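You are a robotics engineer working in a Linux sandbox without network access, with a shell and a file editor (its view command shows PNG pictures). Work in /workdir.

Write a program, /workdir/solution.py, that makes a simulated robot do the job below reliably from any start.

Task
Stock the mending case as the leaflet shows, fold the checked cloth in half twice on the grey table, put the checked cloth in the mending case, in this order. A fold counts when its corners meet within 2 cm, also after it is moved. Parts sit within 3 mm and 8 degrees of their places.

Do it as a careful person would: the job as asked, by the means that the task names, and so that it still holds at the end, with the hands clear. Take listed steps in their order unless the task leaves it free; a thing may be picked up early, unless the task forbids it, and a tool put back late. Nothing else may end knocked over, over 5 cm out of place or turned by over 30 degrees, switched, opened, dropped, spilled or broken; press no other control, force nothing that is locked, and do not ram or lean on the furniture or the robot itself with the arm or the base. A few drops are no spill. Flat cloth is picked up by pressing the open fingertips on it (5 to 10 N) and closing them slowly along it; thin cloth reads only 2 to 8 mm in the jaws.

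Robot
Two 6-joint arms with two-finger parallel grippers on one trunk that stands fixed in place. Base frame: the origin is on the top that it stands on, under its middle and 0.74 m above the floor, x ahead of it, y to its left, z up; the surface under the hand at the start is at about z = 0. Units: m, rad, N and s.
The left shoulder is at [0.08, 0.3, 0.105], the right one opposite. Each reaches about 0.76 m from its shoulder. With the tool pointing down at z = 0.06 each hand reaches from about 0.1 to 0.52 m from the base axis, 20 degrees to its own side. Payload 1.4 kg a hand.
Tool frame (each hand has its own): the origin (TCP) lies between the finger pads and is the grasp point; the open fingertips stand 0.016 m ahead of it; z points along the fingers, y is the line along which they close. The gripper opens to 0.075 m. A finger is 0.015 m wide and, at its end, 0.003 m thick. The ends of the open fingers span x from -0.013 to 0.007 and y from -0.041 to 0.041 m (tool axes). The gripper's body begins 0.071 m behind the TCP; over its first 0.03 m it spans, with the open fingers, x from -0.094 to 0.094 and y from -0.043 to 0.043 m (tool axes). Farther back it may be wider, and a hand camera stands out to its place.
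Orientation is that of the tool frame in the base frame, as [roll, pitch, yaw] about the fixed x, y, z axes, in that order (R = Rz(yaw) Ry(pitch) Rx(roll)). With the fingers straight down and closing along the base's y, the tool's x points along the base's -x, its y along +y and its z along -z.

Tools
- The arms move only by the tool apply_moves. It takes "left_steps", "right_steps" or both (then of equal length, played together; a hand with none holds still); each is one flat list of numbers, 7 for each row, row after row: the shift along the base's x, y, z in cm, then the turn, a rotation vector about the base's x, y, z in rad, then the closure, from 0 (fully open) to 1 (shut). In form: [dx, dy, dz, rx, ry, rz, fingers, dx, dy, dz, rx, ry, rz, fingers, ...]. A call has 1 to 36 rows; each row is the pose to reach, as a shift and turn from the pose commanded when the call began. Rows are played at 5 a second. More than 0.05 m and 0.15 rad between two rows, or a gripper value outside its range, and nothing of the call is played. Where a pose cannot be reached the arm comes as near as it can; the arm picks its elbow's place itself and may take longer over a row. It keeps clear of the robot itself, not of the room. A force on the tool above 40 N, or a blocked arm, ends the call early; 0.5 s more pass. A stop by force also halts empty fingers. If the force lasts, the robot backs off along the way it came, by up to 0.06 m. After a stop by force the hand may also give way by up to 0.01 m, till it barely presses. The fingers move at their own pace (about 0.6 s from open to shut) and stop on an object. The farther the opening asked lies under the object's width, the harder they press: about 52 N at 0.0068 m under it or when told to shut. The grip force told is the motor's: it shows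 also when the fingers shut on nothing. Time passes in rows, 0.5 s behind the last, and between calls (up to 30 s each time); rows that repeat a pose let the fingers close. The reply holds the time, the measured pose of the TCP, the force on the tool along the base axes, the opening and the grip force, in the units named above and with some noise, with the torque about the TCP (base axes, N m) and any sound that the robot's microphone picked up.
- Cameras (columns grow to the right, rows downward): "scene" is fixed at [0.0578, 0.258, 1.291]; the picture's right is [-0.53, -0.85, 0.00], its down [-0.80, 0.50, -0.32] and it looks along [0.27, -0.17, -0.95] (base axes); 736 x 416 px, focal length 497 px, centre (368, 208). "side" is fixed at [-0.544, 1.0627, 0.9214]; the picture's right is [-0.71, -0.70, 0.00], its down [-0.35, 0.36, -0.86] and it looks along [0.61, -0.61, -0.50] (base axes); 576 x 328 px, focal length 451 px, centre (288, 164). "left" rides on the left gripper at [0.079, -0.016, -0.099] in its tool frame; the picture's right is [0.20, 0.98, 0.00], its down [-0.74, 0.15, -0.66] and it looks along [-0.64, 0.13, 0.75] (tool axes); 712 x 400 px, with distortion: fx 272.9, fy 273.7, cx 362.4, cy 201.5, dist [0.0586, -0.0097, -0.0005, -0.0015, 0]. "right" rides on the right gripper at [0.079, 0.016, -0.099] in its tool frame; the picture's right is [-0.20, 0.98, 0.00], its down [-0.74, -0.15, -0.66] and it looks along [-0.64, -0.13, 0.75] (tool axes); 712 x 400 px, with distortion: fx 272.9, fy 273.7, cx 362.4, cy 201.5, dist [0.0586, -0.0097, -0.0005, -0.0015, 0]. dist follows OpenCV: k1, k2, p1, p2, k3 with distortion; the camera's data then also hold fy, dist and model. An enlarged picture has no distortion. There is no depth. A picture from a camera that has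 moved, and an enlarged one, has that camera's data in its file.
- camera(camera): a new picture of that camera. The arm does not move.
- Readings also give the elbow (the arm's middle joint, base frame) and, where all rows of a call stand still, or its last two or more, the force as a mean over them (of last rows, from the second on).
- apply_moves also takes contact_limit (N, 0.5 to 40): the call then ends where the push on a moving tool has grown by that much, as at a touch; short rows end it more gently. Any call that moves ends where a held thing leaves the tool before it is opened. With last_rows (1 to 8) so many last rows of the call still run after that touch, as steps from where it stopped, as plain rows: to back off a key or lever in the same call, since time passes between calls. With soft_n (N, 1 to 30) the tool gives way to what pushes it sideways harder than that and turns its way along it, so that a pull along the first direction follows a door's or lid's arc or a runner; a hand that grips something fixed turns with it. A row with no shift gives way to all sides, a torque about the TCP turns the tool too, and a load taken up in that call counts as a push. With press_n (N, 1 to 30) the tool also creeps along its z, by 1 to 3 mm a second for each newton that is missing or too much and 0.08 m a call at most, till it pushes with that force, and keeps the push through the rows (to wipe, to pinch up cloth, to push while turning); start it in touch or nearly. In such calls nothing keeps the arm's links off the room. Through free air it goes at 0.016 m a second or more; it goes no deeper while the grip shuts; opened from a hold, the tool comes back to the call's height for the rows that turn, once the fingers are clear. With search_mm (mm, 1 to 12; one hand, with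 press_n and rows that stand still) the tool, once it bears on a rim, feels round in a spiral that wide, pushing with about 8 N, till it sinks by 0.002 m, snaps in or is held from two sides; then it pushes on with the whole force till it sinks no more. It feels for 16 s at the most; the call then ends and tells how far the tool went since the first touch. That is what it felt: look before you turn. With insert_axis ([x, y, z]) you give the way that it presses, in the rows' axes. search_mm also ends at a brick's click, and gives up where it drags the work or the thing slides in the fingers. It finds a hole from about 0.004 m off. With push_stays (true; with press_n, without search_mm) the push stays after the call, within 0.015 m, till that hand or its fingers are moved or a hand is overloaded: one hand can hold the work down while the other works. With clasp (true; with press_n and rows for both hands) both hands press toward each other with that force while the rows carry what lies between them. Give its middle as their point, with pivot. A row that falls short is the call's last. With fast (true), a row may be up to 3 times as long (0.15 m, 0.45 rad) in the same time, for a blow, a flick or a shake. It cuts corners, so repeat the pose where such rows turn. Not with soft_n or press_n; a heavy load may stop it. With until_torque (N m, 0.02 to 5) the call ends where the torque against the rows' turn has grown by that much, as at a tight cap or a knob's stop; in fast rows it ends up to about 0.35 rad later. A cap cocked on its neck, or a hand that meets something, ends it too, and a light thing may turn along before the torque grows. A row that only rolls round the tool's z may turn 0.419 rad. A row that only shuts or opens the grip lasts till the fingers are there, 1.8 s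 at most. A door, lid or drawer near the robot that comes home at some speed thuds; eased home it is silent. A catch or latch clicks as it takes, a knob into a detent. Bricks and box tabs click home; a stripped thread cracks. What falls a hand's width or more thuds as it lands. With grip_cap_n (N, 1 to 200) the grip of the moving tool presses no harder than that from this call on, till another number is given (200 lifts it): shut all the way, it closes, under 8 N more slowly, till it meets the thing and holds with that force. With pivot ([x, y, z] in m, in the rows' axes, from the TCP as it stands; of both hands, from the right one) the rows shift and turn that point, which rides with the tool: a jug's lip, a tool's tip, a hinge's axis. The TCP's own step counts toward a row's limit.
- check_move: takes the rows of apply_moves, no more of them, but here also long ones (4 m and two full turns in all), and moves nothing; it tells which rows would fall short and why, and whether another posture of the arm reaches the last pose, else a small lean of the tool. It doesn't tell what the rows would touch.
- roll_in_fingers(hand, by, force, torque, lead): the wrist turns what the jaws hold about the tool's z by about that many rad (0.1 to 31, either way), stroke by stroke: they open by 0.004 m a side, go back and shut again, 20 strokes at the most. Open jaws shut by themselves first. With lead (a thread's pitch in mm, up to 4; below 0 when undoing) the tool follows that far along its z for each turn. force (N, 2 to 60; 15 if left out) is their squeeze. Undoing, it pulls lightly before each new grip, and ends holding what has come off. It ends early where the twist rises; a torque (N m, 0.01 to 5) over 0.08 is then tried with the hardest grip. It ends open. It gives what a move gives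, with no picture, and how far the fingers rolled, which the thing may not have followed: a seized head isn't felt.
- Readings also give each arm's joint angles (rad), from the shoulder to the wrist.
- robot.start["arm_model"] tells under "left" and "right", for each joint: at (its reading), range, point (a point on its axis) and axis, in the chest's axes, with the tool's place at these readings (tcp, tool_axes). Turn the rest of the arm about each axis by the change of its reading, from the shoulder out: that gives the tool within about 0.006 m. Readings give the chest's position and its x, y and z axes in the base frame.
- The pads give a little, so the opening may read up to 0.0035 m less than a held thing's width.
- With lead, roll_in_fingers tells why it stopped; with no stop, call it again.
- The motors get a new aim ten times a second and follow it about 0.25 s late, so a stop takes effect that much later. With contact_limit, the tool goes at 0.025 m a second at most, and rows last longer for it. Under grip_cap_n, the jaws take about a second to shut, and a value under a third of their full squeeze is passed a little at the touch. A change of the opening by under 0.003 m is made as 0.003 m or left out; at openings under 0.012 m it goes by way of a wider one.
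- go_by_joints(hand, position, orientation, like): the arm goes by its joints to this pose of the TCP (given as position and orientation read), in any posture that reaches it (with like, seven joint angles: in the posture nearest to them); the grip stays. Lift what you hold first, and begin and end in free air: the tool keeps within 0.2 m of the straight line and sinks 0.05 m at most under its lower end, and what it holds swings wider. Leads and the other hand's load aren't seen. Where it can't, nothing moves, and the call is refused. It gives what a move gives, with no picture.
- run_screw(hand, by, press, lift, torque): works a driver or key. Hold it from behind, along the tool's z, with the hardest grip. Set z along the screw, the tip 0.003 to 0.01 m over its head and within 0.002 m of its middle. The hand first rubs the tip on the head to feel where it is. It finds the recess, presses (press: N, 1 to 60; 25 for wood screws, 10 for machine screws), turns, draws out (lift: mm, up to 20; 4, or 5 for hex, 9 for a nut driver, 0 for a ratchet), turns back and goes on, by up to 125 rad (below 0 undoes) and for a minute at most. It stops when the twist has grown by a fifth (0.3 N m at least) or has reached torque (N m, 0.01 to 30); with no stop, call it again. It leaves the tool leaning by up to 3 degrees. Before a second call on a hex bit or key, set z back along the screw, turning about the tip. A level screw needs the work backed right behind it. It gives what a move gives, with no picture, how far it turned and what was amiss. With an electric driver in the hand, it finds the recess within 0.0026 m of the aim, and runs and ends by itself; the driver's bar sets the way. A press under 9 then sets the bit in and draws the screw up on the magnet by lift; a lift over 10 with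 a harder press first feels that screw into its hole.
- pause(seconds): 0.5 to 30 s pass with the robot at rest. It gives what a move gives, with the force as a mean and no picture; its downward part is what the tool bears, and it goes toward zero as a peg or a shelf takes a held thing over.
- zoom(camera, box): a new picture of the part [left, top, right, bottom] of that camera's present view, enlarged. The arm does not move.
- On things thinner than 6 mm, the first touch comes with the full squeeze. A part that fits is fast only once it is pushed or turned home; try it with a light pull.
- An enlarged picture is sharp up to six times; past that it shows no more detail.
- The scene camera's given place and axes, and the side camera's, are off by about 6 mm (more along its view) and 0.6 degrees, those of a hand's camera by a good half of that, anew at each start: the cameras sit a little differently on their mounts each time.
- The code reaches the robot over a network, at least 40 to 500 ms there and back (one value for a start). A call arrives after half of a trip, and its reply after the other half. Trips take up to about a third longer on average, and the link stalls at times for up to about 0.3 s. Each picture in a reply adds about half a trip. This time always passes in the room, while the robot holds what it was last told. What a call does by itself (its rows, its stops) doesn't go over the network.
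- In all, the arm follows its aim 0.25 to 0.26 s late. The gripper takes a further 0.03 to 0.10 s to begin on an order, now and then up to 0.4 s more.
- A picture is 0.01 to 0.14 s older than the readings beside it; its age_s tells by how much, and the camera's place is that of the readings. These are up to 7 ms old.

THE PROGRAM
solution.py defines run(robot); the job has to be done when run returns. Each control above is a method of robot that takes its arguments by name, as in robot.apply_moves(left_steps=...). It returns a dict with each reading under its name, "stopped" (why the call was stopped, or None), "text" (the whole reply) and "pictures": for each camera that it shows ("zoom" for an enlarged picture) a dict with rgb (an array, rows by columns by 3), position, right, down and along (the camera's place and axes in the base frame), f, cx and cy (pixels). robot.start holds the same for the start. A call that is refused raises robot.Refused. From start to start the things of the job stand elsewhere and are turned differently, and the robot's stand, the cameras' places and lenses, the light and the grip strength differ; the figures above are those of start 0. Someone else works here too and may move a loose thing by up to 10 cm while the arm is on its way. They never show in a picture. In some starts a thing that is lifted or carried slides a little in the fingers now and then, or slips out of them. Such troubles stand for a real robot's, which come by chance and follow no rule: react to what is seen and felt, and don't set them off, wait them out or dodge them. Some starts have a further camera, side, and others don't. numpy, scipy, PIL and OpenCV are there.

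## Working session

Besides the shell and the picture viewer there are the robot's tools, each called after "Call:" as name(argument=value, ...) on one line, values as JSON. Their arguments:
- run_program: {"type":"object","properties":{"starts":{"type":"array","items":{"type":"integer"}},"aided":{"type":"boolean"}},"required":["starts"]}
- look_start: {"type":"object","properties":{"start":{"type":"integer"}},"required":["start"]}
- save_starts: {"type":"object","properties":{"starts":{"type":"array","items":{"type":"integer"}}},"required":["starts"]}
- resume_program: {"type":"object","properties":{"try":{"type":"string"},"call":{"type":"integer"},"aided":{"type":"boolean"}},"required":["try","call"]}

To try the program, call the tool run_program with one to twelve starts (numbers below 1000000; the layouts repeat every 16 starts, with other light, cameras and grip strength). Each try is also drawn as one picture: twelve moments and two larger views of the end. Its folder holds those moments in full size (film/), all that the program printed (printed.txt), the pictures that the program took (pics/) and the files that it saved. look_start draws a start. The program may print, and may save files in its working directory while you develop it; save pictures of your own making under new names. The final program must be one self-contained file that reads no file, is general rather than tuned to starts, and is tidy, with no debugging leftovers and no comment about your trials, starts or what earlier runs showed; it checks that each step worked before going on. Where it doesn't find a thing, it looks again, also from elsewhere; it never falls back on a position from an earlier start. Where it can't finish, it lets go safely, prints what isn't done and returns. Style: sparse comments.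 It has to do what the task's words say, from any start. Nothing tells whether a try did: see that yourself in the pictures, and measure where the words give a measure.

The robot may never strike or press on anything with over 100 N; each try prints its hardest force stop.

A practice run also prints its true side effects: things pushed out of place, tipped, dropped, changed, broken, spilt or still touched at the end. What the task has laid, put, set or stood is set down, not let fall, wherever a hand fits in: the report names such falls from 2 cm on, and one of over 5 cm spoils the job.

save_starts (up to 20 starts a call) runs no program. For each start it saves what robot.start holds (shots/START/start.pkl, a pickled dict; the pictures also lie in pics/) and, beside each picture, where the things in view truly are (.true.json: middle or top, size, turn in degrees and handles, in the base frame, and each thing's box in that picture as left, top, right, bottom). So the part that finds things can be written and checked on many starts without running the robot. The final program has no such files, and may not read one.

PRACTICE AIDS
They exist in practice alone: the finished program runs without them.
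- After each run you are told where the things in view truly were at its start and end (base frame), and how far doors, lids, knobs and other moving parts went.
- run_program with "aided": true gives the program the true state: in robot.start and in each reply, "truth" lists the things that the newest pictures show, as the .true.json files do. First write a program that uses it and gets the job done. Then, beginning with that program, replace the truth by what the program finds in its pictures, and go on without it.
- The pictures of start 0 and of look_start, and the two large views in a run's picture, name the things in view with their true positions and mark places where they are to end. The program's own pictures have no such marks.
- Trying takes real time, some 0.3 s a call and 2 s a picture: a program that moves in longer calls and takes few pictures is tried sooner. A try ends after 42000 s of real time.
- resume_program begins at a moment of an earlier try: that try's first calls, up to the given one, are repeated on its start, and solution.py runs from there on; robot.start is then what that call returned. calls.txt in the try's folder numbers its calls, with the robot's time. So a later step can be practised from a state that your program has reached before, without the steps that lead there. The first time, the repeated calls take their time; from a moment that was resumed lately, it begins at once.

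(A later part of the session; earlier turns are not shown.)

```bash
cd /workdir && sed -i "s/; c=P(re.findall(r'now checked (.\*)',u)\[0\])/; c=s/" t210.py && cat > t211.py <<'E'
from t210 import *
print(len(R))
for key,edges in (('inset',[15,22,24,26,27,28,29,30,31,32,33,34,36,40]),('depth',[20,26,28,29,30,31,32,33,34,40])):
  v=A[key]
  for a,b in zip(edges,edges[1:]):
    k=(v>=a)&(v<b)
    if k.any(): print(key,a,b,'n',k.sum(),'bad %.2f redo %.2f low %.2f S %.1f M<=20 %.2f | near %d %.2f far %d %.2f'%(B[k].mean(),A['redo'][k].mean(),(A['up'][k]<6).mean(),A['S'][k].mean(),(A['M'][k]<=20).mean(),(k&N).sum(),B[k&N].mean(),(k&~N).sum(),B[k&~N].mean()))
E
python3 t211.py xx '17[5-9]|18|19[0-5]|20[67]' 2>/dev/null; python3 t211.py xx '15|16|17[0-4]' 2>/dev/null
```

```text
203
inset 15 22 n 2 bad 0.00 redo 0.00 low 0.50 S 5.4 M<=20 0.00 | near 0 nan far 2 0.00
inset 24 26 n 1 bad 0.00 redo 0.00 low 0.00 S 7.8 M<=20 0.00 | near 1 0.00 far 0 nan
inset 26 27 n 8 bad 0.25 redo 0.00 low 0.12 S 12.2 M<=20 0.75 | near 6 0.17 far 2 0.50
inset 27 28 n 14 bad 0.07 redo 0.00 low 0.14 S 7.6 M<=20 0.64 | near 10 0.00 far 4 0.25
inset 28 29 n 24 bad 0.17 redo 0.00 low 0.04 S 13.0 M<=20 0.71 | near 15 0.13 far 9 0.22
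inset 29 30 n 46 bad 0.09 redo 0.00 low 0.02 S 12.1 M<=20 0.76 | near 21 0.05 far 25 0.12
inset 30 31 n 43 bad 0.16 redo 0.07 low 0.09 S 13.0 M<=20 0.72 | near 15 0.13 far 28 0.18
inset 31 32 n 24 bad 0.50 redo 0.21 low 0.25 S 14.8 M<=20 0.62 | near 7 0.29 far 17 0.59
inset 32 33 n 15 bad 0.33 redo 0.27 low 0.20 S 8.9 M<=20 0.67 | near 2 0.00 far 13 0.38
inset 33 34 n 12 bad 0.42 redo 0.08 low 0.17 S 14.1 M<=20 0.58 | near 1 0.00 far 11 0.45
inset 34 36 n 11 bad 0.27 redo 0.27 low 0.27 S 13.1 M<=20 0.55 | near 2 0.00 far 9 0.33
inset 36 40 n 3 bad 1.00 redo 0.67 low 0.00 S 20.3 M<=20 0.33 | near 3 1.00 far 0 nan
depth 20 26 n 7 bad 0.29 redo 0.29 low 0.14 S 7.8 M<=20 0.57 | near 2 0.50 far 5 0.20
depth 26 28 n 10 bad 0.50 redo 0.40 low 0.20 S 9.3 M<=20 0.70 | near 0 nan far 10 0.50
depth 28 29 n 10 bad 0.40 redo 0.10 low 0.00 S 15.5 M<=20 0.50 | near 1 0.00 far 9 0.44
depth 29 30 n 33 bad 0.18 redo 0.03 low 0.12 S 13.6 M<=20 0.73 | near 8 0.00 far 25 0.24
depth 30 31 n 44 bad 0.14 redo 0.05 low 0.07 S 12.1 M<=20 0.77 | near 20 0.10 far 24 0.17
depth 31 32 n 44 bad 0.18 redo 0.05 low 0.11 S 11.3 M<=20 0.68 | near 23 0.17 far 21 0.19
depth 32 33 n 32 bad 0.28 redo 0.12 low 0.12 S 14.3 M<=20 0.72 | near 15 0.13 far 17 0.41
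depth 33 34 n 15 bad 0.07 redo 0.00 low 0.20 S 9.6 M<=20 0.47 | near 10 0.00 far 5 0.20
depth 34 40 n 8 bad 0.62 redo 0.25 low 0.25 S 16.5 M<=20 0.38 | near 4 0.50 far 4 0.75
165
inset 22 24 n 1 bad 0.00 redo 0.00 low 1.00 S 4.7 M<=20 0.00 | near 0 nan far 1 0.00
inset 24 26 n 10 bad 0.00 redo 0.00 low 0.70 S 4.8 M<=20 0.80 | near 2 0.00 far 8 0.00
inset 26 27 n 9 bad 0.11 redo 0.00 low 0.00 S 11.4 M<=20 0.78 | near 4 0.25 far 5 0.00
inset 27 28 n 16 bad 0.12 redo 0.00 low 0.00 S 14.5 M<=20 0.75 | near 4 0.00 far 12 0.17
inset 28 29 n 17 bad 0.06 redo 0.00 low 0.29 S 12.7 M<=20 0.76 | near 5 0.00 far 12 0.08
inset 29 30 n 21 bad 0.19 redo 0.00 low 0.05 S 13.4 M<=20 0.67 | near 5 0.20 far 16 0.19
inset 30 31 n 25 bad 0.04 redo 0.00 low 0.12 S 11.8 M<=20 0.80 | near 3 0.33 far 22 0.00
inset 31 32 n 31 bad 0.10 redo 0.03 low 0.10 S 12.5 M<=20 0.84 | near 4 0.00 far 27 0.11
inset 32 33 n 21 bad 0.05 redo 0.05 low 0.14 S 9.1 M<=20 0.71 | near 0 nan far 21 0.05
inset 33 34 n 3 bad 0.33 redo 0.00 low 0.00 S 19.0 M<=20 0.67 | near 0 nan far 3 0.33
inset 34 36 n 8 bad 0.25 redo 0.12 low 0.12 S 12.9 M<=20 0.75 | near 0 nan far 8 0.25
inset 36 40 n 2 bad 0.50 redo 0.00 low 0.50 S 26.9 M<=20 0.50 | near 0 nan far 2 0.50
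depth 20 26 n 12 bad 0.17 redo 0.00 low 0.33 S 13.5 M<=20 0.67 | near 0 nan far 12 0.17
depth 26 28 n 15 bad 0.13 redo 0.07 low 0.27 S 11.7 M<=20 0.80 | near 1 0.00 far 14 0.14
depth 28 29 n 16 bad 0.00 redo 0.00 low 0.00 S 10.7 M<=20 0.94 | near 1 0.00 far 15 0.00
depth 29 30 n 29 bad 0.10 redo 0.07 low 0.10 S 10.4 M<=20 0.79 | near 6 0.00 far 23 0.13
depth 30 31 n 32 bad 0.03 redo 0.00 low 0.12 S 10.0 M<=20 0.91 | near 5 0.20 far 27 0.00
depth 31 32 n 35 bad 0.11 redo 0.00 low 0.14 S 13.0 M<=20 0.69 | near 7 0.00 far 28 0.14
depth 32 33 n 13 bad 0.08 redo 0.00 low 0.23 S 14.6 M<=20 0.62 | near 3 0.33 far 10 0.00
depth 33 34 n 2 bad 0.50 redo 0.00 low 0.00 S 15.5 M<=20 0.00 | near 0 nan far 2 0.50
depth 34 40 n 11 bad 0.27 redo 0.00 low 0.27 S 14.8 M<=20 0.45 | near 4 0.25 far 7 0.29
```

```bash
cd /workdir && cat > t212.py <<'E'
from t210 import *
import collections
G=collections.defaultdict(list)
for r in R: G[r['name'][:3]].append(r)
for k,g in G.items():
    f=[r for r in g if not r['near']]; n=[r for r in g if r['near']]
    print(k,'inset %.1f depth %.1f dx %.1f dy %.1f x30 %.1f'%tuple(np.mean([r[q] for r in g]) for q in('inset','depth','dx','dy','x30')),'| far S',*sorted('%2d%s'%(r['S'],'*'*r['redo']) for r in f),'| near',*sorted('%2d%s'%(r['S'],'*'*r['redo']) for r in n),'| ok',sum(r['M']<=20 for r in g),len(g))
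E
python3 t212.py xx '1[5-8]|19[0-5]|20[67]' 2>/dev/null
```

```text
150 inset 27.9 depth 33.0 dx -6.9 dy 3.1 x30 -12.7 | far S  5 12 13 14 14 16 16 17 19 27 | near 16 | ok 5 11
151 inset 27.6 depth 32.3 dx -13.5 dy 3.3 x30 -13.4 | far S  0  6 -5 11 12 13 13 15 16 16 | near  7 23 | ok 8 12
152 inset 25.9 depth 26.7 dx -12.4 dy 3.0 x30 -12.9 | far S  0  0  3  4  4  5  8  9 41 | near 12 | ok 7 10
153 inset 30.0 depth 30.3 dx -11.9 dy 3.0 x30 -13.1 | far S  4  6  6  8  8  8 -1 14 43 46 | near 10 13 | ok 9 12
154 inset 31.0 depth 30.5 dx -9.8 dy 3.0 x30 -12.8 | far S  5  8  8  9 10 11 12 13 17 21 | near  9 15 | ok 9 12
155 inset 31.1 depth 29.6 dx -12.6 dy 2.5 x30 -12.3 | far S  5  5  7 10 11 12 12 13 | near  9 13 | ok 9 10
156 inset 30.4 depth 30.0 dx -12.5 dy 2.9 x30 -13.1 | far S  9  9 11 11 14 14 14 14 | near  1  7 | ok 8 10
157 inset 31.5 depth 29.6 dx -15.4 dy 3.5 x30 -12.6 | far S  1  3 10 11 12 14 18 | near 22 | ok 6 8
158 inset 31.0 depth 30.4 dx -8.9 dy 2.4 x30 -13.3 | far S  8  9 -8 13 15 16 16 17 23 40 | near | ok 6 10
159 inset 31.5 depth 29.0 dx -23.8 dy 3.2 x30 -11.7 | far S  6  7  8 15 | near  4 | ok 4 5
160 inset 31.0 depth 29.6 dx -18.0 dy 3.4 x30 -12.6 | far S  5  5  6  9 10 11 14 16 17 27* | near  2 57 | ok 10 12
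161 inset 31.1 depth 30.2 dx -17.4 dy 2.8 x30 -13.1 | far S  4  6  9 11 12 33 | near  4 | ok 6 7
163 inset 31.0 depth 29.9 dx -19.7 dy 3.7 x30 -14.0 | far S  9 14 16 | near  4 17 | ok 5 5
164 inset 30.9 depth 30.1 dx -17.4 dy 2.8 x30 -13.0 | far S  7  9  9 10 12 15 16 16 17 18 | near 13 16 | ok 10 12
165 inset 31.3 depth 30.4 dx -18.2 dy 4.1 x30 -12.8 | far S  1  5  8 10 13 26 26* | near  0  2 14 | ok 8 10
171 inset 30.7 depth 29.6 dx -17.7 dy 3.1 x30 -12.7 | far S  1  1*  4  7  7 11 12 14 16 19 | near  0  4 | ok 9 12
173 inset 26.9 depth 30.0 dx -18.9 dy 2.6 x30 -10.3 | far S  2  4 -2 17 | near | ok 2 4
174 inset 31.7 depth 29.9 dx -19.1 dy 3.1 x30 -13.2 | far S 10 11 | near 15 | ok 3 3
175 inset 29.8 depth 30.5 dx -18.7 dy 3.7 x30 -12.6 | far S  0 11 11 12 21 29 | near  1  7 11 12 | ok 7 10
176 inset 29.7 depth 30.7 dx -17.9 dy 3.9 x30 -13.7 | far S  5* 13 15 15 17* 32 | near  9 10 10 15 15 | ok 9 11
177 inset 30.6 depth 29.5 dx -19.0 dy 3.8 x30 -12.5 | far S  8 -3* 10 11 12 13 23 39 | near  8 12 12* | ok 4 11
178 inset 30.4 depth 30.2 dx -16.0 dy 3.5 x30 -12.3 | far S  4  5  6  6  6  8 10 13 13 20 | near  7 32 | ok 10 12
179 inset 29.9 depth 30.8 dx -15.6 dy 3.1 x30 -12.3 | far S  3  9 12 15 20 40 | near  9 10 | ok 5 8
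180 inset 30.2 depth 31.0 dx -16.0 dy 3.0 x30 -12.6 | far S  9 10 10 11 11 17 | near  5  6  9 12 15 15 | ok 10 12
181 inset 31.8 depth 31.0 dx -16.9 dy 2.6 x30 -12.8 | far S  7*  8 12 13 14 36 | near  5  6 -2 10 12 15 | ok 6 12
183 inset 30.1 depth 31.6 dx -15.8 dy 3.1 x30 -12.5 | far S  9 10 13 14 14* 15 16 | near  1  5  8 -1 -4 | ok 7 12
184 inset 30.6 depth 31.2 dx -15.6 dy 3.0 x30 -12.4 | far S  4  4  9 10 15 15 18 | near  6 11 18 20 | ok 8 11
185 inset 30.3 depth 30.7 dx -16.0 dy 3.1 x30 -12.9 | far S  9 12 12 12* 18 19 23 | near  2  5*  9 -19 | ok 8 11
186 inset 30.9 depth 30.6 dx -17.3 dy 2.7 x30 -13.6 | far S  4 10 18 20 21 26 | near  7 11 13 17 | ok 9 10
188 inset 29.1 depth 32.1 dx -15.9 dy 2.5 x30 -13.1 | far S 15 | near 19 | ok 1 2
189 inset 30.3 depth 30.6 dx -16.9 dy 2.4 x30 -13.4 | far S  5* 14 14 15 16 22 | near  5 11 13 15 22 | ok 8 11
191 inset 29.9 depth 31.1 dx -16.4 dy 2.9 x30 -12.4 | far S  5  9 -1 12 12 13 15 20 | near 10 12 17 28* | ok 8 12
192 inset 31.7 depth 30.6 dx -15.3 dy 2.3 x30 -12.8 | far S  4  5  6  8 14 18* | near  3*  6  8 11 19 38* | ok 10 12
193 inset 29.3 depth 31.5 dx -15.4 dy 2.6 x30 -13.1 | far S  4  6  9 11 12 15 | near  0  7  9 12 13 13 | ok 8 12
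195 inset 29.3 depth 30.3 dx -15.9 dy 2.3 x30 -11.1 | far S  2 -3 26 30 | near  0  5 10 10 13 14 14 34 | ok 6 12
206 inset 29.6 depth 31.4 dx -14.7 dy 2.1 x30 -13.0 | far S  3  5 -1 14 | near  7  8  9 10 11 11 12 12 | ok 9 12
207 inset 32.3 depth 30.8 dx -14.3 dy 2.6 x30 -12.4 | far S  4*  7*  8* 11 20* 21 22 27 28 29* | near | ok 4 10
```

```bash
cd /workdir && grep -n "def dev_corner" -A5 src/dev_hooks.py | cut -c1-250; sed -n '/STATE ready2/,/now pressed/p' runs/207_start404/log.txt | grep corner | head -3; cat > t213.py <<'E'
from t210 import *
o=[]
for r in R:
    t=open(f"runs/{r['name']}/log.txt").read(); u=t[t.rindex('STATE ready2'):]
    m=re.findall(r'corner right.*|corner r.*',u[:u.index('now pressed')])
    if r['name'][:3] in('207','206','192'): print(r['name'],'%.1f %.1f y30 %.0f'%(r['depth'],r['inset'],r['y30']),'*'*r['redo'],m[-1:] )
E
python3 t213.py xx '192|20[67]' 2>/dev/null
```

```text
66:def dev_corner(arm, corner):
67-    C = true_corners(arm.rig)
68-    if corner is None: dev('corner', arm.side, None)
69-    elif C is not None:
70-        e = (C - corner) * 1000; dev('corner', arm.side[0], traceback.extract_stack()[-3].name, *[f'{i}:{x[0]:.0f},{x[1]:.0f},{x[2]:.0f}' for i, x in enumerate(e) if norm(x) < 45])
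71-def dev_held(arms):
113 215s     view 16 left see_corners
113 215s  corner l see_corners
114 215s     view 17 right see_corners
192_start0 29.7 29.0 y30 1  ['corner r see_corners 0:2,-0,1 3:-10,-2,3']
192_start13 29.9 31.6 y30 -0  ['corner r see_corners 0:2,-2,1 3:-10,-3,3']
192_start2 26.2 35.1 y30 1 * ['corner r see_corners 0:-2,-4,1 3:-14,-5,3']
192_start403 31.5 32.9 y30 -0  ['corner r see_corners 0:1,-4,1 3:-10,-5,3']
192_start404 29.5 29.0 y30 -6  ['corner r see_corners 0:-0,-0,1 3:-11,-6,1']
192_start405 32.7 31.1 y30 -0 * ['corner r see_corners 0:2,-0,1 3:-10,-2,3']
192_start408 29.1 33.7 y30 -3  ['corner r see_corners 0:-0,-3,1 3:-14,-8,1']
192_start409 31.9 29.8 y30 -0  ['corner r see_corners 0:2,-1,1 3:-11,-3,3']
192_start412 31.0 36.5 y30 1  ['corner r see_corners 0:5,-7,1 3:-9,-9,3']
192_start414 31.4 29.5 y30 -1  ['corner r see_corners 0:2,2,1 3:-12,-2,3']
192_start415 31.8 30.8 y30 -2 * ['corner r see_corners 0:2,1,1 3:-11,-4,2']
192_start6 32.7 32.0 y30 -1  ['corner r see_corners 0:3,-1,1 3:-10,-5,2']
206_start0 29.7 29.0 y30 -1  ['corner r see_corners 0:3,0,1 3:-10,-3,3']
206_start13 32.0 29.7 y30 -1  ['corner r see_corners 0:2,-2,1 3:-10,-4,2']
206_start2 25.1 27.1 y30 -7  ['corner r see_corners 0:-3,2,1 3:-19,-8,1']
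206_start400 30.5 27.5 y30 -2  ['corner r see_corners 0:1,1,1 3:-10,-4,2']
206_start401 31.3 33.5 y30 -1  ['corner r see_corners 0:4,-2,1 3:-7,-4,2']
206_start404 33.2 21.2 y30 -7  ['corner r see_corners 0:-0,5,1 3:-13,-3,2']
206_start405 32.4 30.6 y30 -7  ['corner r see_corners 0:1,0,1 3:-11,-10,1']
206_start406 34.4 30.1 y30 0  ['corner r see_corners 0:2,1,1 3:-13,-2,3']
206_start412 31.3 35.5 y30 -2  ['corner r see_corners 0:4,-7,1 3:-9,-11,2']
206_start414 31.4 29.5 y30 -3  ['corner r see_corners 0:2,1,1 3:-12,-4,2']
206_start415 31.8 30.9 y30 2  ['corner r see_corners 0:2,1,1 3:-9,-0,3']
206_start6 34.0 30.3 y30 -3  ['corner r see_corners 0:3,0,1 3:-11,-6,1']
207_start13 29.1 32.4 y30 -3 * ['corner r see_corners 0:2,-2,1 3:-9,-8,1']
207_start29 29.6 29.6 y30 -5  ['corner r see_corners 0:2,-0,1 3:-9,-8,1']
207_start401 33.6 33.1 y30 -3  ['corner r see_corners 0:4,-2,1 3:-9,-8,2']
207_start403 26.0 35.1 y30 -9 * ['corner r see_corners 0:-0,-5,1 3:-12,-16,1']
207_start404 32.6 34.7 y30 -6 * ['corner r see_corners 0:5,-5,1 3:-8,-14,1']
207_start408 25.7 31.8 y30 -3 * ['corner r see_corners 0:-7,-1,1 3:-18,-7,1']
207_start410 32.7 32.7 y30 -2 * ['corner r see_corners 0:2,-2,1 3:-9,-6,2']
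207_start45 32.2 31.3 y30 -0  ['corner r see_corners 0:4,-1,1 3:-7,-4,3']
207_start61 34.4 30.9 y30 -1  ['corner r see_corners 0:3,1,1 3:-9,-3,3']
207_start9 31.9 31.5 y30 -2  ['corner r see_corners 0:2,-1,1 3:-10,-6,2']
```

```bash
cd /workdir && cat devlib.py | cut -c1-220; ls -t t1[89]*.py | head -20; grep -l find_corner t1[789]*.py; ls runs/207_start404 | head -20; ls runs/207_start404/pics | head -5
```

```text
import glob,pickle,json,sys,time
from mont import mont
def dev(*a,level=1,**k):
    if level<=VERB: print(*[np.round(x,4) if isinstance(x,(np.ndarray,float,np.floating)) else x for x in a])
VERB=1
for f in sorted(glob.glob('/workdir/src/[0-9]*.py')): exec(compile(open(f).read(),f,'exec'))
np.set_printoptions(precision=4,suppress=True,linewidth=200)
def picframe(p): return pose(p['position'],Rotation.from_matrix(np.array([p['right'],p['down'],p['along']]).T).as_matrix())
def shot(i,name='scene'):
    p=pickle.load(open(f'/workdir/shots/{i}/start.pkl','rb'))['pictures'][name]; rgb=p['rgb']
    if 'dist' in p:
        K=np.array([[p['f'],0,p['cx']-.5],[0,p['fy'],p['cy']-.5],[0,0,1]]); K2=K.copy(); K2[1,1]=p['f']; rgb=cv2.undistort(rgb,K,p['dist'],None,K2)
    return View(rgb,p['f'],(p['cx'],p['cy']),picframe(p),tint(grey_of(rgb))-TABLE_TINT)
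def truth(i):
    T={}
    for j in range(i%16,36,16):
      for f in glob.glob(f'/workdir/shots/{j}/pics/*.true.json'):
        for t in json.load(open(f))['things']: T[(t['name'],tuple(t.get('centre',t.get('top'))))]=t
    return list(T.values())
def bgr(v): return np.ascontiguousarray(v.rgb[...,::-1].astype(np.uint8))
def dots(im,uv,col=(0,255,0),r=0):
    for u,v in uv.reshape(-1,2):
        if 0<=u<im.shape[1]-1 and 0<=v<im.shape[0]-1: cv2.circle(im,(int(round(u)),int(round(v))),r,col,-1)
    return im
def truecase(i):
    tr=[t for t in truth(i) if t['name']=='mending case' and 'top' in t][0]['top']; return pose([tr[0]-.18,tr[1],0])
def trueparts(i):
    T=[t for t in json.load(open(f'/workdir/v/parts.json'))[str(i%16)].items()]
    return {k:np.array(v+[0.]) for k,v in T}
def fingers_in_camera(gap,mount=CAMERA):
    return [apply(inverse(mount),[[x,s*(gap/2+t),z] for x,z in FINGER for t in (0,finger_thickness(z))]) for s in (1,-1)]
def picview(f,cast=None,gap=.075):
    p=json.load(open(f[:-4]+'.json')); rgb=cv2.imread(f)[...,::-1]
    if 'dist' in p:
        K=np.array([[p['f'],0,p['cx']-.5],[0,p['fy'],p['cy']-.5],[0,0,1]]); K2=K.copy(); K2[1,1]=p['f']; rgb=cv2.undistort(rgb,K,np.array(p['dist']),None,K2)
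    return View(rgb,p['f'],(p['cx'],p['cy']),picframe(p),tint(grey_of(rgb))-TABLE_TINT if cast is None else cast,fingers_in_camera(gap) if gap is not None else ())

def runviews(run):
    """views of a run: list of dicts with .view loaded lazily"""
    d=glob.glob(f'/workdir/runs/{run}')[0]; out=[]
    with open(d+'/views.pkl','rb') as f:
        while True:
            try: out.append(pickle.load(f))
            except EOFError: break
    fs=sorted(glob.glob(d+'/pics/*_zoom.png'),key=lambda f:int(f.split('/')[-1].split('_')[0]))
    if len(fs)!=len(out): print('pictures',len(fs),'views',len(out))
    for m,f in zip(out[::-1],fs[::-1]): m['file']=f
    return out
def load(m): return View(cv2.imread(m['file'])[...,::-1],m['focal'],m['centre'],m['frame'],m['cast'],m['screens'])
def state(f):
    import io
    class U(pickle.Unpickler):
        def persistent_load(self, name): return globals()[name]
    return U(open('/workdir/runs/'+f,'rb')).load()
def keep(*a): pass
def note_call(*a): pass
def shot_rig(i):
    start=pickle.load(open(f'/workdir/shots/{i}/start.pkl','rb'))
    class R:
        class Refused(Exception): pass
        def camera(s,camera): return dict(pictures=start['pictures'])
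        def zoom(s,camera,box): return dict(pictures=dict(zoom=start['pictures'][camera]))
        def check_move(s,**k): return dict(text='')
    r=R(); r.start=start; return Rig(r)
_T={}
def layout(i):
    if i%16 not in _T:
        t=truth(i); g=lambda n,k:np.array([x for x in t if x['name']==n and k in x][0][k])
        lf=[x for x in t if 'leaflet' in x['name']][0]
        _T[i%16]=g('grey table','top'),g('mending case','top')-[.18,0,.005],np.array(lf.get('centre',lf.get('middle')))
    return _T[i%16]
SHOTS=sorted(int(f.split('/')[-1]) for f in glob.glob('/workdir/shots/*'))
t193.py
t191.py
t192.py
t190.py
t189.py
t188.py
t187.py
t186.py
t185.py
t184.py
t183.py
t182.py
t181.py
t180.py
t19.py
t18.py
t190.py
t191.py
calls.txt
film
film.png
log.txt
pics
printed.txt
solution.py
state_fold1.pkl
state_fold2.pkl
state_ready1.pkl
state_ready2.pkl
state_slid.pkl
views.pkl
000_left.json
000_left.png
000_right.json
000_right.png
000_scene.json
```

```bash
cd /workdir && cat t190.py; cat t191.py; cat mont.py
```

```text
from devlib import *
import re,os
out=[];cells=[]
for name in sorted(os.listdir('runs')):
    if not re.match(sys.argv[1],name) or not os.path.exists(f'runs/{name}/log.txt'): continue
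    T_=open(f'runs/{name}/log.txt').read()
    if 'STATE fold2' not in T_ or T_.count('STATE ready2')!=1: continue
    T_=T_[:T_.index('STATE fold2')]; t=T_[T_.index('STATE ready2'):]
    n,w=re.findall(r'(\d+) \d+s +NOTE width (\S+)',t)[0]; n=int(n)
    top=float(re.findall(r'cloth sheet .*\| max \d+ (\S+)',T_)[-1])*1000
    p=np.array([[float(x) for x in w.split(',')] for w in re.findall(r'now pressed (.*)',t)[0].replace('|','').split()])
    b=unit(flat(p[0]+p[3]-p[1]-p[2])); a=np.cross(Z,b); mid=(p[0]+p[3])/2; F=np.array([-b,a]).T
    f=state(f'{name}/state_ready2.pkl'); s=SecondFold(f.rig,f.sheet); L,R=f.rig.arms
    V={v['camera']:load(v) for v in runviews(name) if n-3<v['n']<=n}
    C={arm:find_corner([V[arm.side],V['scene']],s.corners[arm],s.onward,s.inward(arm))*1000 for arm in (L,R)}
    ahead=(C[L]-C[R])@s.onward; w2=(C[L]-C[R])@s.inward(R)
    out.append((int(name[:3]),w2,ahead,*((C[L]-mid)@F),*((C[R]-mid)@F),*((p[4]-C[L])@F),*((p[5]-C[R])@F),top))
    g=grid(np.arange(-.03,.06,.0005),np.arange(.11,.19,.0005)); P=flat(mid/1000)+g@F.T
    uv=V['left'].project(P).astype(np.float32)[:,:2].reshape(180,160,2); im=cv2.remap(bgr(V['left']),uv[...,0],uv[...,1],cv2.INTER_LINEAR)
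    im=np.clip(im*(200/np.percentile(im,97)),0,255).astype(np.uint8)
    for q,c in ((C[L],(0,255,0)),(p[4],(0,0,255))):
        d=(q-mid)@F; cv2.circle(im,(int((d[1]-110)*2),int((d[0]+30)*2)),3,c,-1)
    cv2.putText(im,f"{name.replace('_start','/')} z{top:.0f}",(3,12),0,.42,(0,255,255),1); cells.append((top,im))
A=np.array(out); np.save('v/lc.npy',A); N='run w ahead CLd CLa CRd CRa eLd eLa eRd eRa top'.split()
for n,c in zip(N,A.T): print('%-6s %.1f sd %.1f'%(n,c.mean(),c.std()),' on w %.2f on ahead %.2f'%tuple(np.polyfit(A[:,k],c,1)[0] for k in (1,2)),'ridge corr %.2f'%np.corrcoef(c,A[:,-1]>=29)[0,1])
cells=[c[1] for c in sorted(cells,key=lambda c:c[0])]
while len(cells)%12: cells.append(cells[0]*0)
cv2.imwrite('v/a.png',np.vstack([np.hstack(cells[i:i+12]) for i in range(0,len(cells),12)]))
from devlib import *
import re,os,pickle
out=[]
def quadrant(views,guess,along,across,outside,inside,step=.0005):
    steps=np.arange(-outside,inside,step)
    evidence=cloth_evidence(views,guess+grid(steps,steps)@[along,across],.08).reshape(len(steps),-1)
    sums=evidence[::-1,::-1].cumsum(0).cumsum(1)[::-1,::-1]
    return guess+(steps[[*np.unravel_index(sums.argmax(),sums.shape)]]-step/2)@[along,across]
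for name in sorted(os.listdir('runs')):
    if not re.match(sys.argv[1],name) or not os.path.exists(f'runs/{name}/log.txt'): continue
    T_=open(f'runs/{name}/log.txt').read()
    if 'STATE fold2' not in T_ or T_.count('STATE ready2')!=1: continue
    T_=T_[:T_.index('STATE fold2')]; t=T_[T_.index('STATE ready2'):]
    n,w=re.findall(r'(\d+) \d+s +NOTE width (\S+)',t)[0]; n=int(n)
    M,top=re.findall(r'cloth sheet .*\| max (\d+) (\S+)',T_)[-1]; top=float(top)*1000
    G=re.findall(r'GAP (\S+) (\S+)',t)
    p=np.array([[float(x) for x in w.split(',')] for w in re.findall(r'now pressed (.*)',t)[0].replace('|','').split()])
    b=unit(flat(p[0]+p[3]-p[1]-p[2])); a=np.cross(Z,b); mid=(p[0]+p[3])/2; F=np.array([-b,a]).T
    f=state(f'{name}/state_ready2.pkl'); s=SecondFold(f.rig,f.sheet); L,R=f.rig.arms
    V={v['camera']:load(v) for v in runviews(name) if n-3<v['n']<=n}
    o=dict(name=name,top=top,M=int(M),G=G,p=(p-mid)@F)
    for arm in (L,R):
        c=find_corner([V[arm.side],V['scene']],s.corners[arm],s.onward,s.inward(arm)); o[arm.side[0]]=(c*1000-mid)@F
        for inside in (.02,.03,.045):
            q=c
            for _ in range(2): q=quadrant([V[arm.side]],q,s.onward,s.inward(arm),.015,inside)
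            o[f'{arm.side[0]}{inside*1000:.0f}']=(q*1000-mid)@F
    o["new"]=(find_corner([V["left"]],s.corners[L],s.onward,s.inward(L),turned=False)*1000-mid)@F; o["two"]=(find_corner([V["left"],V["scene"]],s.corners[L],s.onward,s.inward(L),turned=False)*1000-mid)@F; o["own"]=(find_corner([V["left"]],s.corners[L],s.onward,s.inward(L))*1000-mid)@F; o["rtwo"]=(find_corner([V["right"],V["scene"]],s.corners[R],s.onward,s.inward(R),turned=False)*1000-mid)@F; out.append(o)
pickle.dump(out,open('v/lc.pkl','wb'))
r=np.array([o['top']>=29 for o in out]); P=np.array([o['p'] for o in out]); keep=np.array([o['name'][:3]!='193' for o in out])
for k in ("l","l45","new","two","own"):
    C=np.array([o[k] for o in out]); e=P[:,4]-C
    print(k,C.mean(0).round(1),C.std(0).round(1),'tip',e.mean(0).round(1),e.std(0).round(1),'ridge corr',[np.corrcoef(x[keep],r[keep])[0,1].round(2) for x in e.T])
for k in ("r","r45","rtwo"):
    C=np.array([o[k] for o in out]); ref=np.c_[P[:,0,0],P[:,[0,3],1].min(1)]
    print(k,*[(str((C-x).mean(0).round(1))+str((C-x).std(0).round(1))) for x in (0,P[:,0],P[:,3],ref)])
import sys,cv2,numpy as np,os
def mont(fs,out,cols=2,w=736,label=True):
    ims=[]
    for f in fs:
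        im=cv2.imread(f) if isinstance(f,str) else f
        h=w if im.shape[0]==im.shape[1] else int(w*416/736)
        s=min(w/im.shape[1],h/im.shape[0])
        im=cv2.resize(im,None,fx=s,fy=s,interpolation=cv2.INTER_AREA if s<1 else cv2.INTER_LINEAR)[:h,:w]
        c=np.zeros((h,w,3),np.uint8); c[:im.shape[0],:im.shape[1]]=im
        if label and isinstance(f,str): cv2.putText(c,os.path.basename(f)[:-4],(3,12),0,.45,(0,255,255),1)
        ims.append(c)
    while len(ims)%cols: ims.append(ims[0]*0)
    cv2.imwrite(out,np.vstack([np.hstack(ims[i:i+cols]) for i in range(0,len(ims),cols)]))
if __name__=='__main__':
    mont(sys.argv[4:],sys.argv[1],int(sys.argv[2]),int(sys.argv[3]))
```

```bash
cd /workdir && cat > t214.py <<'E'
from devlib import *
import re,os,pickle
out=[]
for name in sorted(os.listdir('runs')):
    if not re.match(sys.argv[1],name) or not os.path.exists(f'runs/{name}/log.txt'): continue
    T_=open(f'runs/{name}/log.txt').read()
    if 'STATE fold2' not in T_ or T_.count('STATE ready2')!=1: continue
    T_=T_[:T_.index('STATE fold2')]; t=T_[T_.index('STATE ready2'):]
    try:
        n=int(re.findall(r'(\d+) \d+s +corner r see_corners',t)[0])
        p=np.array([[float(x) for x in w.split(',')] for w in re.findall(r'now pressed (.*)',t)[0].replace('|','').split()])
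        f=state(f'{name}/state_ready2.pkl'); s=SecondFold(f.rig,f.sheet); L,R=f.rig.arms
    except Exception as e: print(name,e); continue
    V={v['camera']:v for v in runviews(name) if n-3<v['n']<=n}
    c=find_corner([load(V['right']),load(V['scene'])],s.corners[R],s.onward,s.inward(R))
    m=re.findall(r'corner r see_corners 0:(\S+) 3:(\S+)',t)[0]; e0,e3=[np.array([float(x) for x in w.split(',')])/1000 for w in m]
    out.append(dict(name=name,V=V,guess=s.corners[R],along=s.onward,across=s.inward(R),c=c,c0=c+e0,c3=c+e3,p=p,redo=t.count('NOTE behind')>1))
pickle.dump(out,open('v/rc.pkl','wb')); print(len(out))
E
time python3 t214.py '17[5-9]|18|19[0-5]|20[67]' | tail -3
cat > t215.py <<'E'
from devlib import *
D=pickle.load(open('v/rc.pkl','rb'))
E=np.array([(d['c']-d['c0'])@np.array([d['along'],d['across']]).T*1000 for d in D]); print(E.mean(0),E.std(0),np.median(E,0))
o=np.argsort(-norm(E-np.median(E,0))); cells=[]
for i in list(o[:20])+list(o[-4:]):
    d=D[i]; v=load(d['V']['right']); F=np.array([d['along'],d['across']]); s=np.arange(-.02,.08,.0005)
    P=flat(d['c0'])+d['c']*Z+.002*Z+grid(s,s)@F
    uv=v.project(P).astype(np.float32)[:,:2].reshape(200,200,2); im=cv2.remap(bgr(v),uv[...,0],uv[...,1],cv2.INTER_LINEAR)
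    im=np.clip(im*(220/np.percentile(im,97)),0,255).astype(np.uint8)
    for q,c in ((d['c'],(0,255,0)),(d['c0'],(0,0,255)),(d['c3'],(0,255,255))):
        x=(q-d['c0'])@F.T*1000; cv2.circle(im,(int((x[1]+20)*2),int((x[0]+20)*2)),2,c,-1)
    cv2.putText(im,d['name'].replace('_start','/')+'*'*d['redo'],(3,12),0,.42,(0,0,0),1); cells.append(im)
cv2.imwrite('v/a.png',np.vstack([np.hstack(cells[i:i+6]) for i in range(0,24,6)]))
E
python3 t215.py
```

```text
pictures 0 views 235Traceback (most recent call last):
  File "/workdir/t214.py", line 15, in <module>
    c=find_corner([load(V['right']),load(V['scene'])],s.corners[R],s.onward,s.inward(R))
                   ~~~~^^^^^^^^^^^^
  File "/workdir/devlib.py", line 49, in load
    def load(m): return View(cv2.imread(m['file'])[...,::-1],m['focal'],m['centre'],m['frame'],m['cast'],m['screens'])
                                        ~^^^^^^^^
KeyError: 'file'

real	0m0.693s
user	0m0.671s
sys	0m0.117s
Traceback (most recent call last):
  File "/workdir/t215.py", line 2, in <module>
    D=pickle.load(open('v/rc.pkl','rb'))
                  ~~~~^^^^^^^^^^^^^^^^^
FileNotFoundError: [Errno 2] No such file or directory: 'v/rc.pkl'
```

View /workdir/v/a.png

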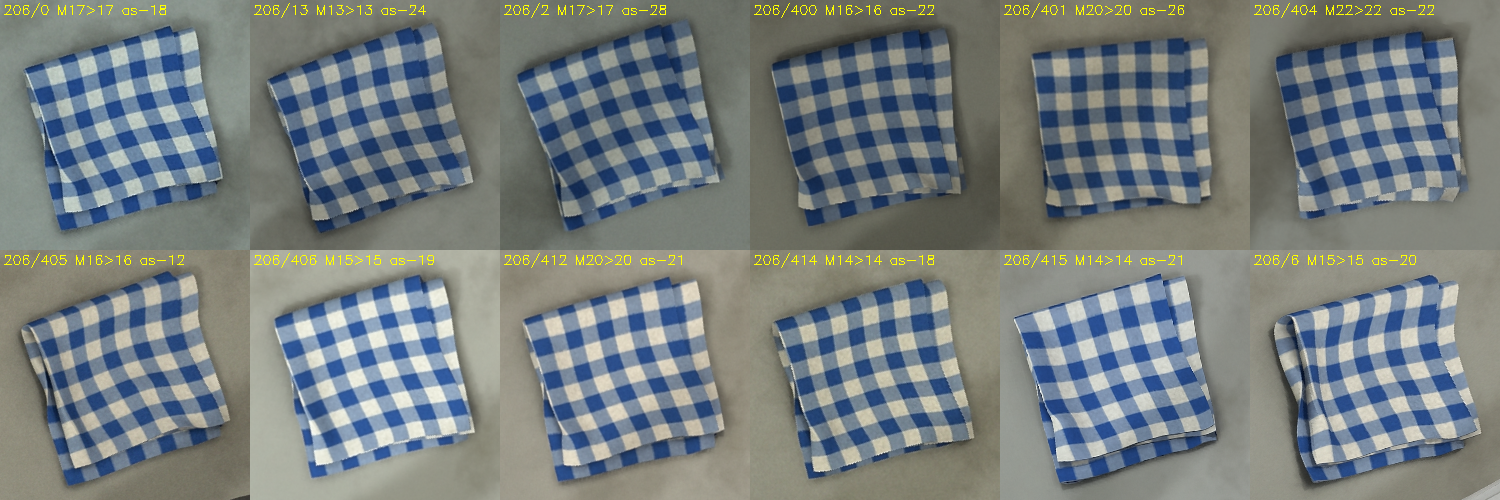

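```bash
cd /workdir && sed -i "s/^    c=find_corner(\[load/    if 'file' not in V.get('right',{}): continue\n&/" t214.py && time python3 t214.py '17[5-9]|18|19[0-5]|20[67]' | tail -1 && python3 t215.py
```

```text
79
[1.4719 1.2061] [1.8859 2.2274] [1.9439 0.9988]
real	0m11.103s
user	0m9.589s
sys	0m0.715s
```

View /workdir/v/a.png

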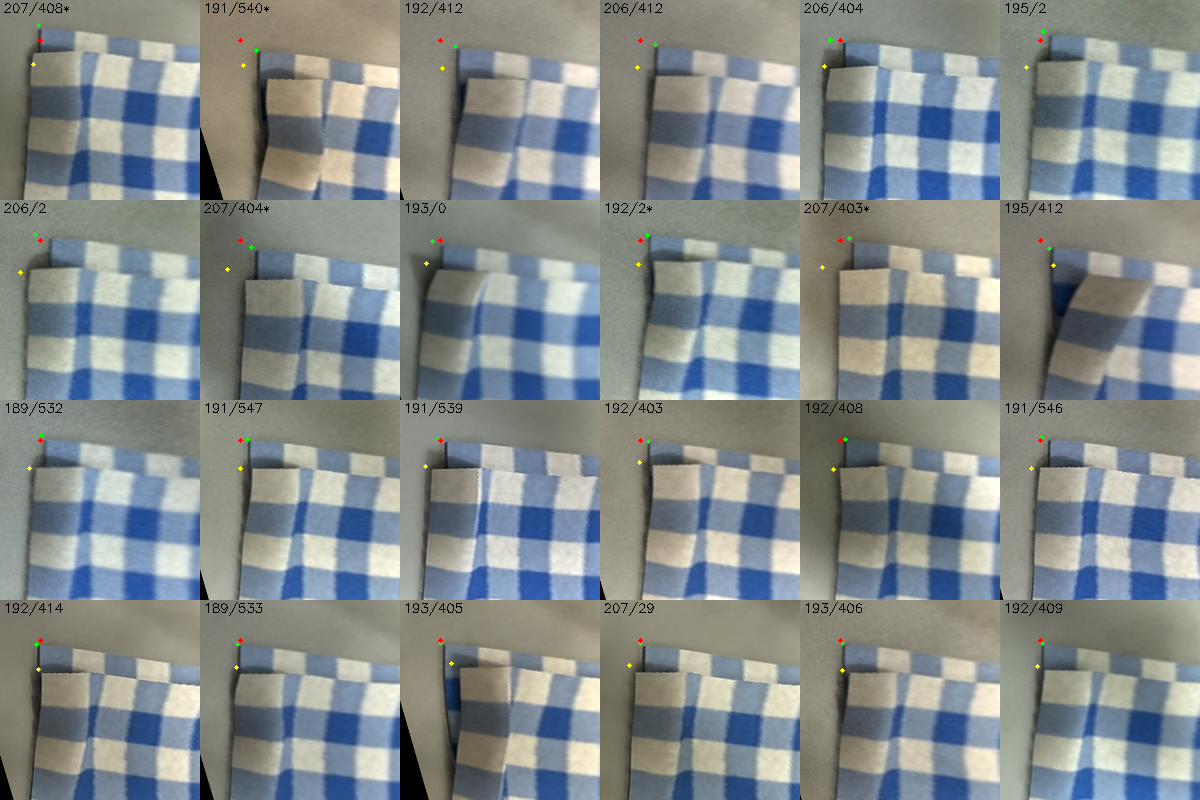

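```bash
cd /workdir && cat > t213.py <<'E'
from t210 import *
o=[]
for r in R:
    t=open(f"runs/{r['name']}/log.txt").read(); u=t[t.rindex('STATE ready2'):]
    m=re.findall(r'corner r \S+ 0:(\S+)',u[:u.index('now pressed')])
    hh=re.findall(r'NOTE aside \S+ (\S+)',u); h=float(hh[-1]) if hh else 0
    o.append(turn(np.array([float(x) for x in m[-1].split(',')]),h) if m else [np.nan]*3)
E=np.array(o); ok=np.isfinite(E[:,0]); E-=np.nanmedian(E,0)
for nm,v in (('ex',E[:,0]),('ey',E[:,1]),('abs',np.hypot(E[:,0],E[:,1])),('z',A['z'])):
    q=np.nanquantile(v,[0,.1,.3,.5,.7,.9,1])
    print(nm,*['<%.1f: bad %.2f redo %.2f ok %.2f |'%(b,B[k].mean(),A['redo'][k].mean(),(A['M'][k]<=20).mean()) for a,b in zip(q,q[1:]) for k in [(v>=a)&(v<=b)]],sep='\n   ')
E
python3 t213.py xx '16|17|18|19[0-5]|20[67]' 2>/dev/null; grep -n "^def \|^class \|    def " src/5_robot.py src/1_geometry.py src/6_stock.py src/8_run.py | cut -d: -f2- | awk '{printf "%s; ", $0}' | sed 's/    def //g; s/(self[^)]*)//g' | cut -c1-4500
```

```text
ex
   <-2.0: bad 0.41 redo 0.26 ok 0.67 |
   <-1.0: bad 0.18 redo 0.08 ok 0.76 |
   <0.0: bad 0.17 redo 0.05 ok 0.74 |
   <0.2: bad 0.16 redo 0.03 ok 0.71 |
   <1.0: bad 0.08 redo 0.02 ok 0.71 |
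   <3.4: bad 0.19 redo 0.05 ok 0.63 |
ey
   <-2.0: bad 0.33 redo 0.22 ok 0.63 |
   <-1.0: bad 0.26 redo 0.14 ok 0.70 |
   <0.0: bad 0.23 redo 0.06 ok 0.69 |
   <1.0: bad 0.10 redo 0.03 ok 0.78 |
   <2.0: bad 0.12 redo 0.03 ok 0.75 |
   <18.0: bad 0.09 redo 0.00 ok 0.68 |
abs
   <0.6: bad 0.19 redo 0.04 ok 0.74 |
   <1.0: bad 0.15 redo 0.02 ok 0.69 |
   <1.5: bad 0.15 redo 0.08 ok 0.81 |
   <2.2: bad 0.18 redo 0.07 ok 0.72 |
   <4.2: bad 0.21 redo 0.07 ok 0.67 |
   <18.0: bad 0.33 redo 0.26 ok 0.56 |
z
   <1.0: bad 0.18 redo 0.06 ok 0.66 |
   <1.0: bad 0.16 redo 0.04 ok 0.65 |
   <2.0: bad 0.17 redo 0.05 ok 0.69 |
   <2.0: bad 0.18 redo 0.06 ok 0.73 |
   <3.0: bad 0.17 redo 0.05 ok 0.77 |
   <5.0: bad 0.27 redo 0.16 ok 0.78 |
17:def picture_frame(picture):; 22:def screened(points, eye, centres, radii):; 29:def outlines(frame, arms):; 36:class Camera:; 37:__init__:; 44:pixels:; 47:take:; 60:class Arm:; 63:__init__:; 74:read:; 77:take_reading:; 80:read_joints:; 83:true_joints:; 88:joints:; 92:tool:; 96:goal:; 100:gap:; 104:other:; 107:outward:; 110:reaches:; 113:aim_for:; 117:look):; 130:bulk:; 136:apart:; 140:clearance:; 162:sweep:; 173:raised:; 180:ways:; 189:travel:; 208:steps:; 216:follow:; 219:glide:; 222:withdraw:; 228:quiver:; 233:settle:; 237:pressing:; 243:leaning:; 252:set_opening:; 257:retake_aim:; 265:viewpoints:; 275:sees:; 281:effort:; 284:gets_to:; 295:go_to_any:; 299:stand_aside:; 311:calibrate:; 316:    model(unknown):; 319:    misses(shares):; 329:def strides(way, step, turn):; 334:def paced(way):; 345:class Rig:; 348:__init__:; 354:call:; 367:allows:; 377:play:; 403:carry:; 412:take_places:; 419:stand_aside:; 424:look):; 432:look_closer:; 447:def varied(arm, tools, seen):; 454:def calibrate_on_case(arm, centre):; 480:def seek_case(view, case, blockers=()):;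 490:def sight_case(rig):; 513:def learn_room(rig):; 518:find_furniture():; 547:def follow_case(rig, covers=()):; 15:class Trouble(Exception):; 19:class Stopped(Trouble):; 29:def norm(v):; 33:def unit(v):; 37:def rot(vector):; 41:def rotvec(matrix):; 45:def pose(position, matrix=np.eye(3)):; 52:def place(frame):; 56:def apply(frame, points):; 63:def inverse(frame):; 67:def shifted(frame, by):; 71:def backed(tools, distance):; 75:def nudged(frame, change):; 79:def flat(v):; 83:def heading(v):; 87:def grid(*axes):; 91:def span(reach, step):; 95:def line(start, end, step=.02, turn=.1, rows=1):; 114:def hand_down(yaw, lean=0.):; 119:def tip(tools):; 123:def at_tip(points, matrices):; 127:def swung(tool, turns):; 132:def links(root, joints):; 134:turn(i, axis):; 143:def forward(root, joints):; 147:def backward(root, tool):; 166:def sag(joints):; 174:def in_range(joints, margin=.015):; 179:def finger_thickness(z):; 187:def finger_balls(gap):; 10:def around(part, spare):; 14:def standing_lean(axes):; 19:class Stocker:; 22:__init__:; 29:known:; 32:detect:; 46:note:; 60:search:; 80:face:; 89:inspect:; 107:find:; 108:    likelihood(part):; 127:seat:; 131:holds:; 152:grasps:; 163:approach:; 176:sight:; 188:pick:; 215:holding:; 218:check_hold:; 232:see_case:; 242:held_in_case:; 250:standing_poses:; 265:push_down:; 269:insert:; 314:sits:; 322:release:; 332:set_aside:; 357:recover:; 376:lose:; 380:fell_home:; 392:stock:; 413:stock_all:; 5:def run(robot):; 
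```

```bash
cd /workdir && cat > t216.py <<'E'
from t210 import R as RR
from devlib import *
cells=[]
rr=sorted([r for r in RR if not r['redo']],key=lambda r:-r['S'])
out=[]
for r in rr:
    V=[v for v in runviews(r['name']) if v['camera']=='right' and 'file' in v]
    t=open(f"runs/{r['name']}/log.txt").read(); u=t[t.rindex('STATE ready2'):]
    import re
    ims=[]
    for tag in ('pressed','shut','checked'):
        n=int(re.findall(r'(\d+) \d+s +now '+tag,u)[0]); v=[v for v in V if n<v['n']<=n+2]
        if not v: break
        w=load(v[0]); im=bgr(w); im=np.clip(im*(220/np.percentile(im,97)),0,255).astype(np.uint8)
        c=w.project(apply(w.frame@inverse(CAMERA*1),[[0,0,.012]]))[0] if 0 else None
        ims.append(cv2.resize(im[110:330,210:470],(208,176),interpolation=cv2.INTER_AREA))
    if len(ims)==3:
        im=np.vstack(ims); cv2.putText(im,r['name'].replace('_start','/')+' S%d M%d'%(r['S'],r['M']),(3,12),0,.45,(0,0,255),1); out.append(im)
print(len(out),im.shape,bgr(w).shape)
k=len(out)*2//3
cv2.imwrite('v/a.png',np.vstack([np.hstack(out[:7]),np.hstack(out[k-4:k+3])]))
E
python3 t216.py xx '18|19[0-5]|20[67]' 2>/dev/null | tail -1
```

```text
36 (528, 208, 3) (398, 712, 3)
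```

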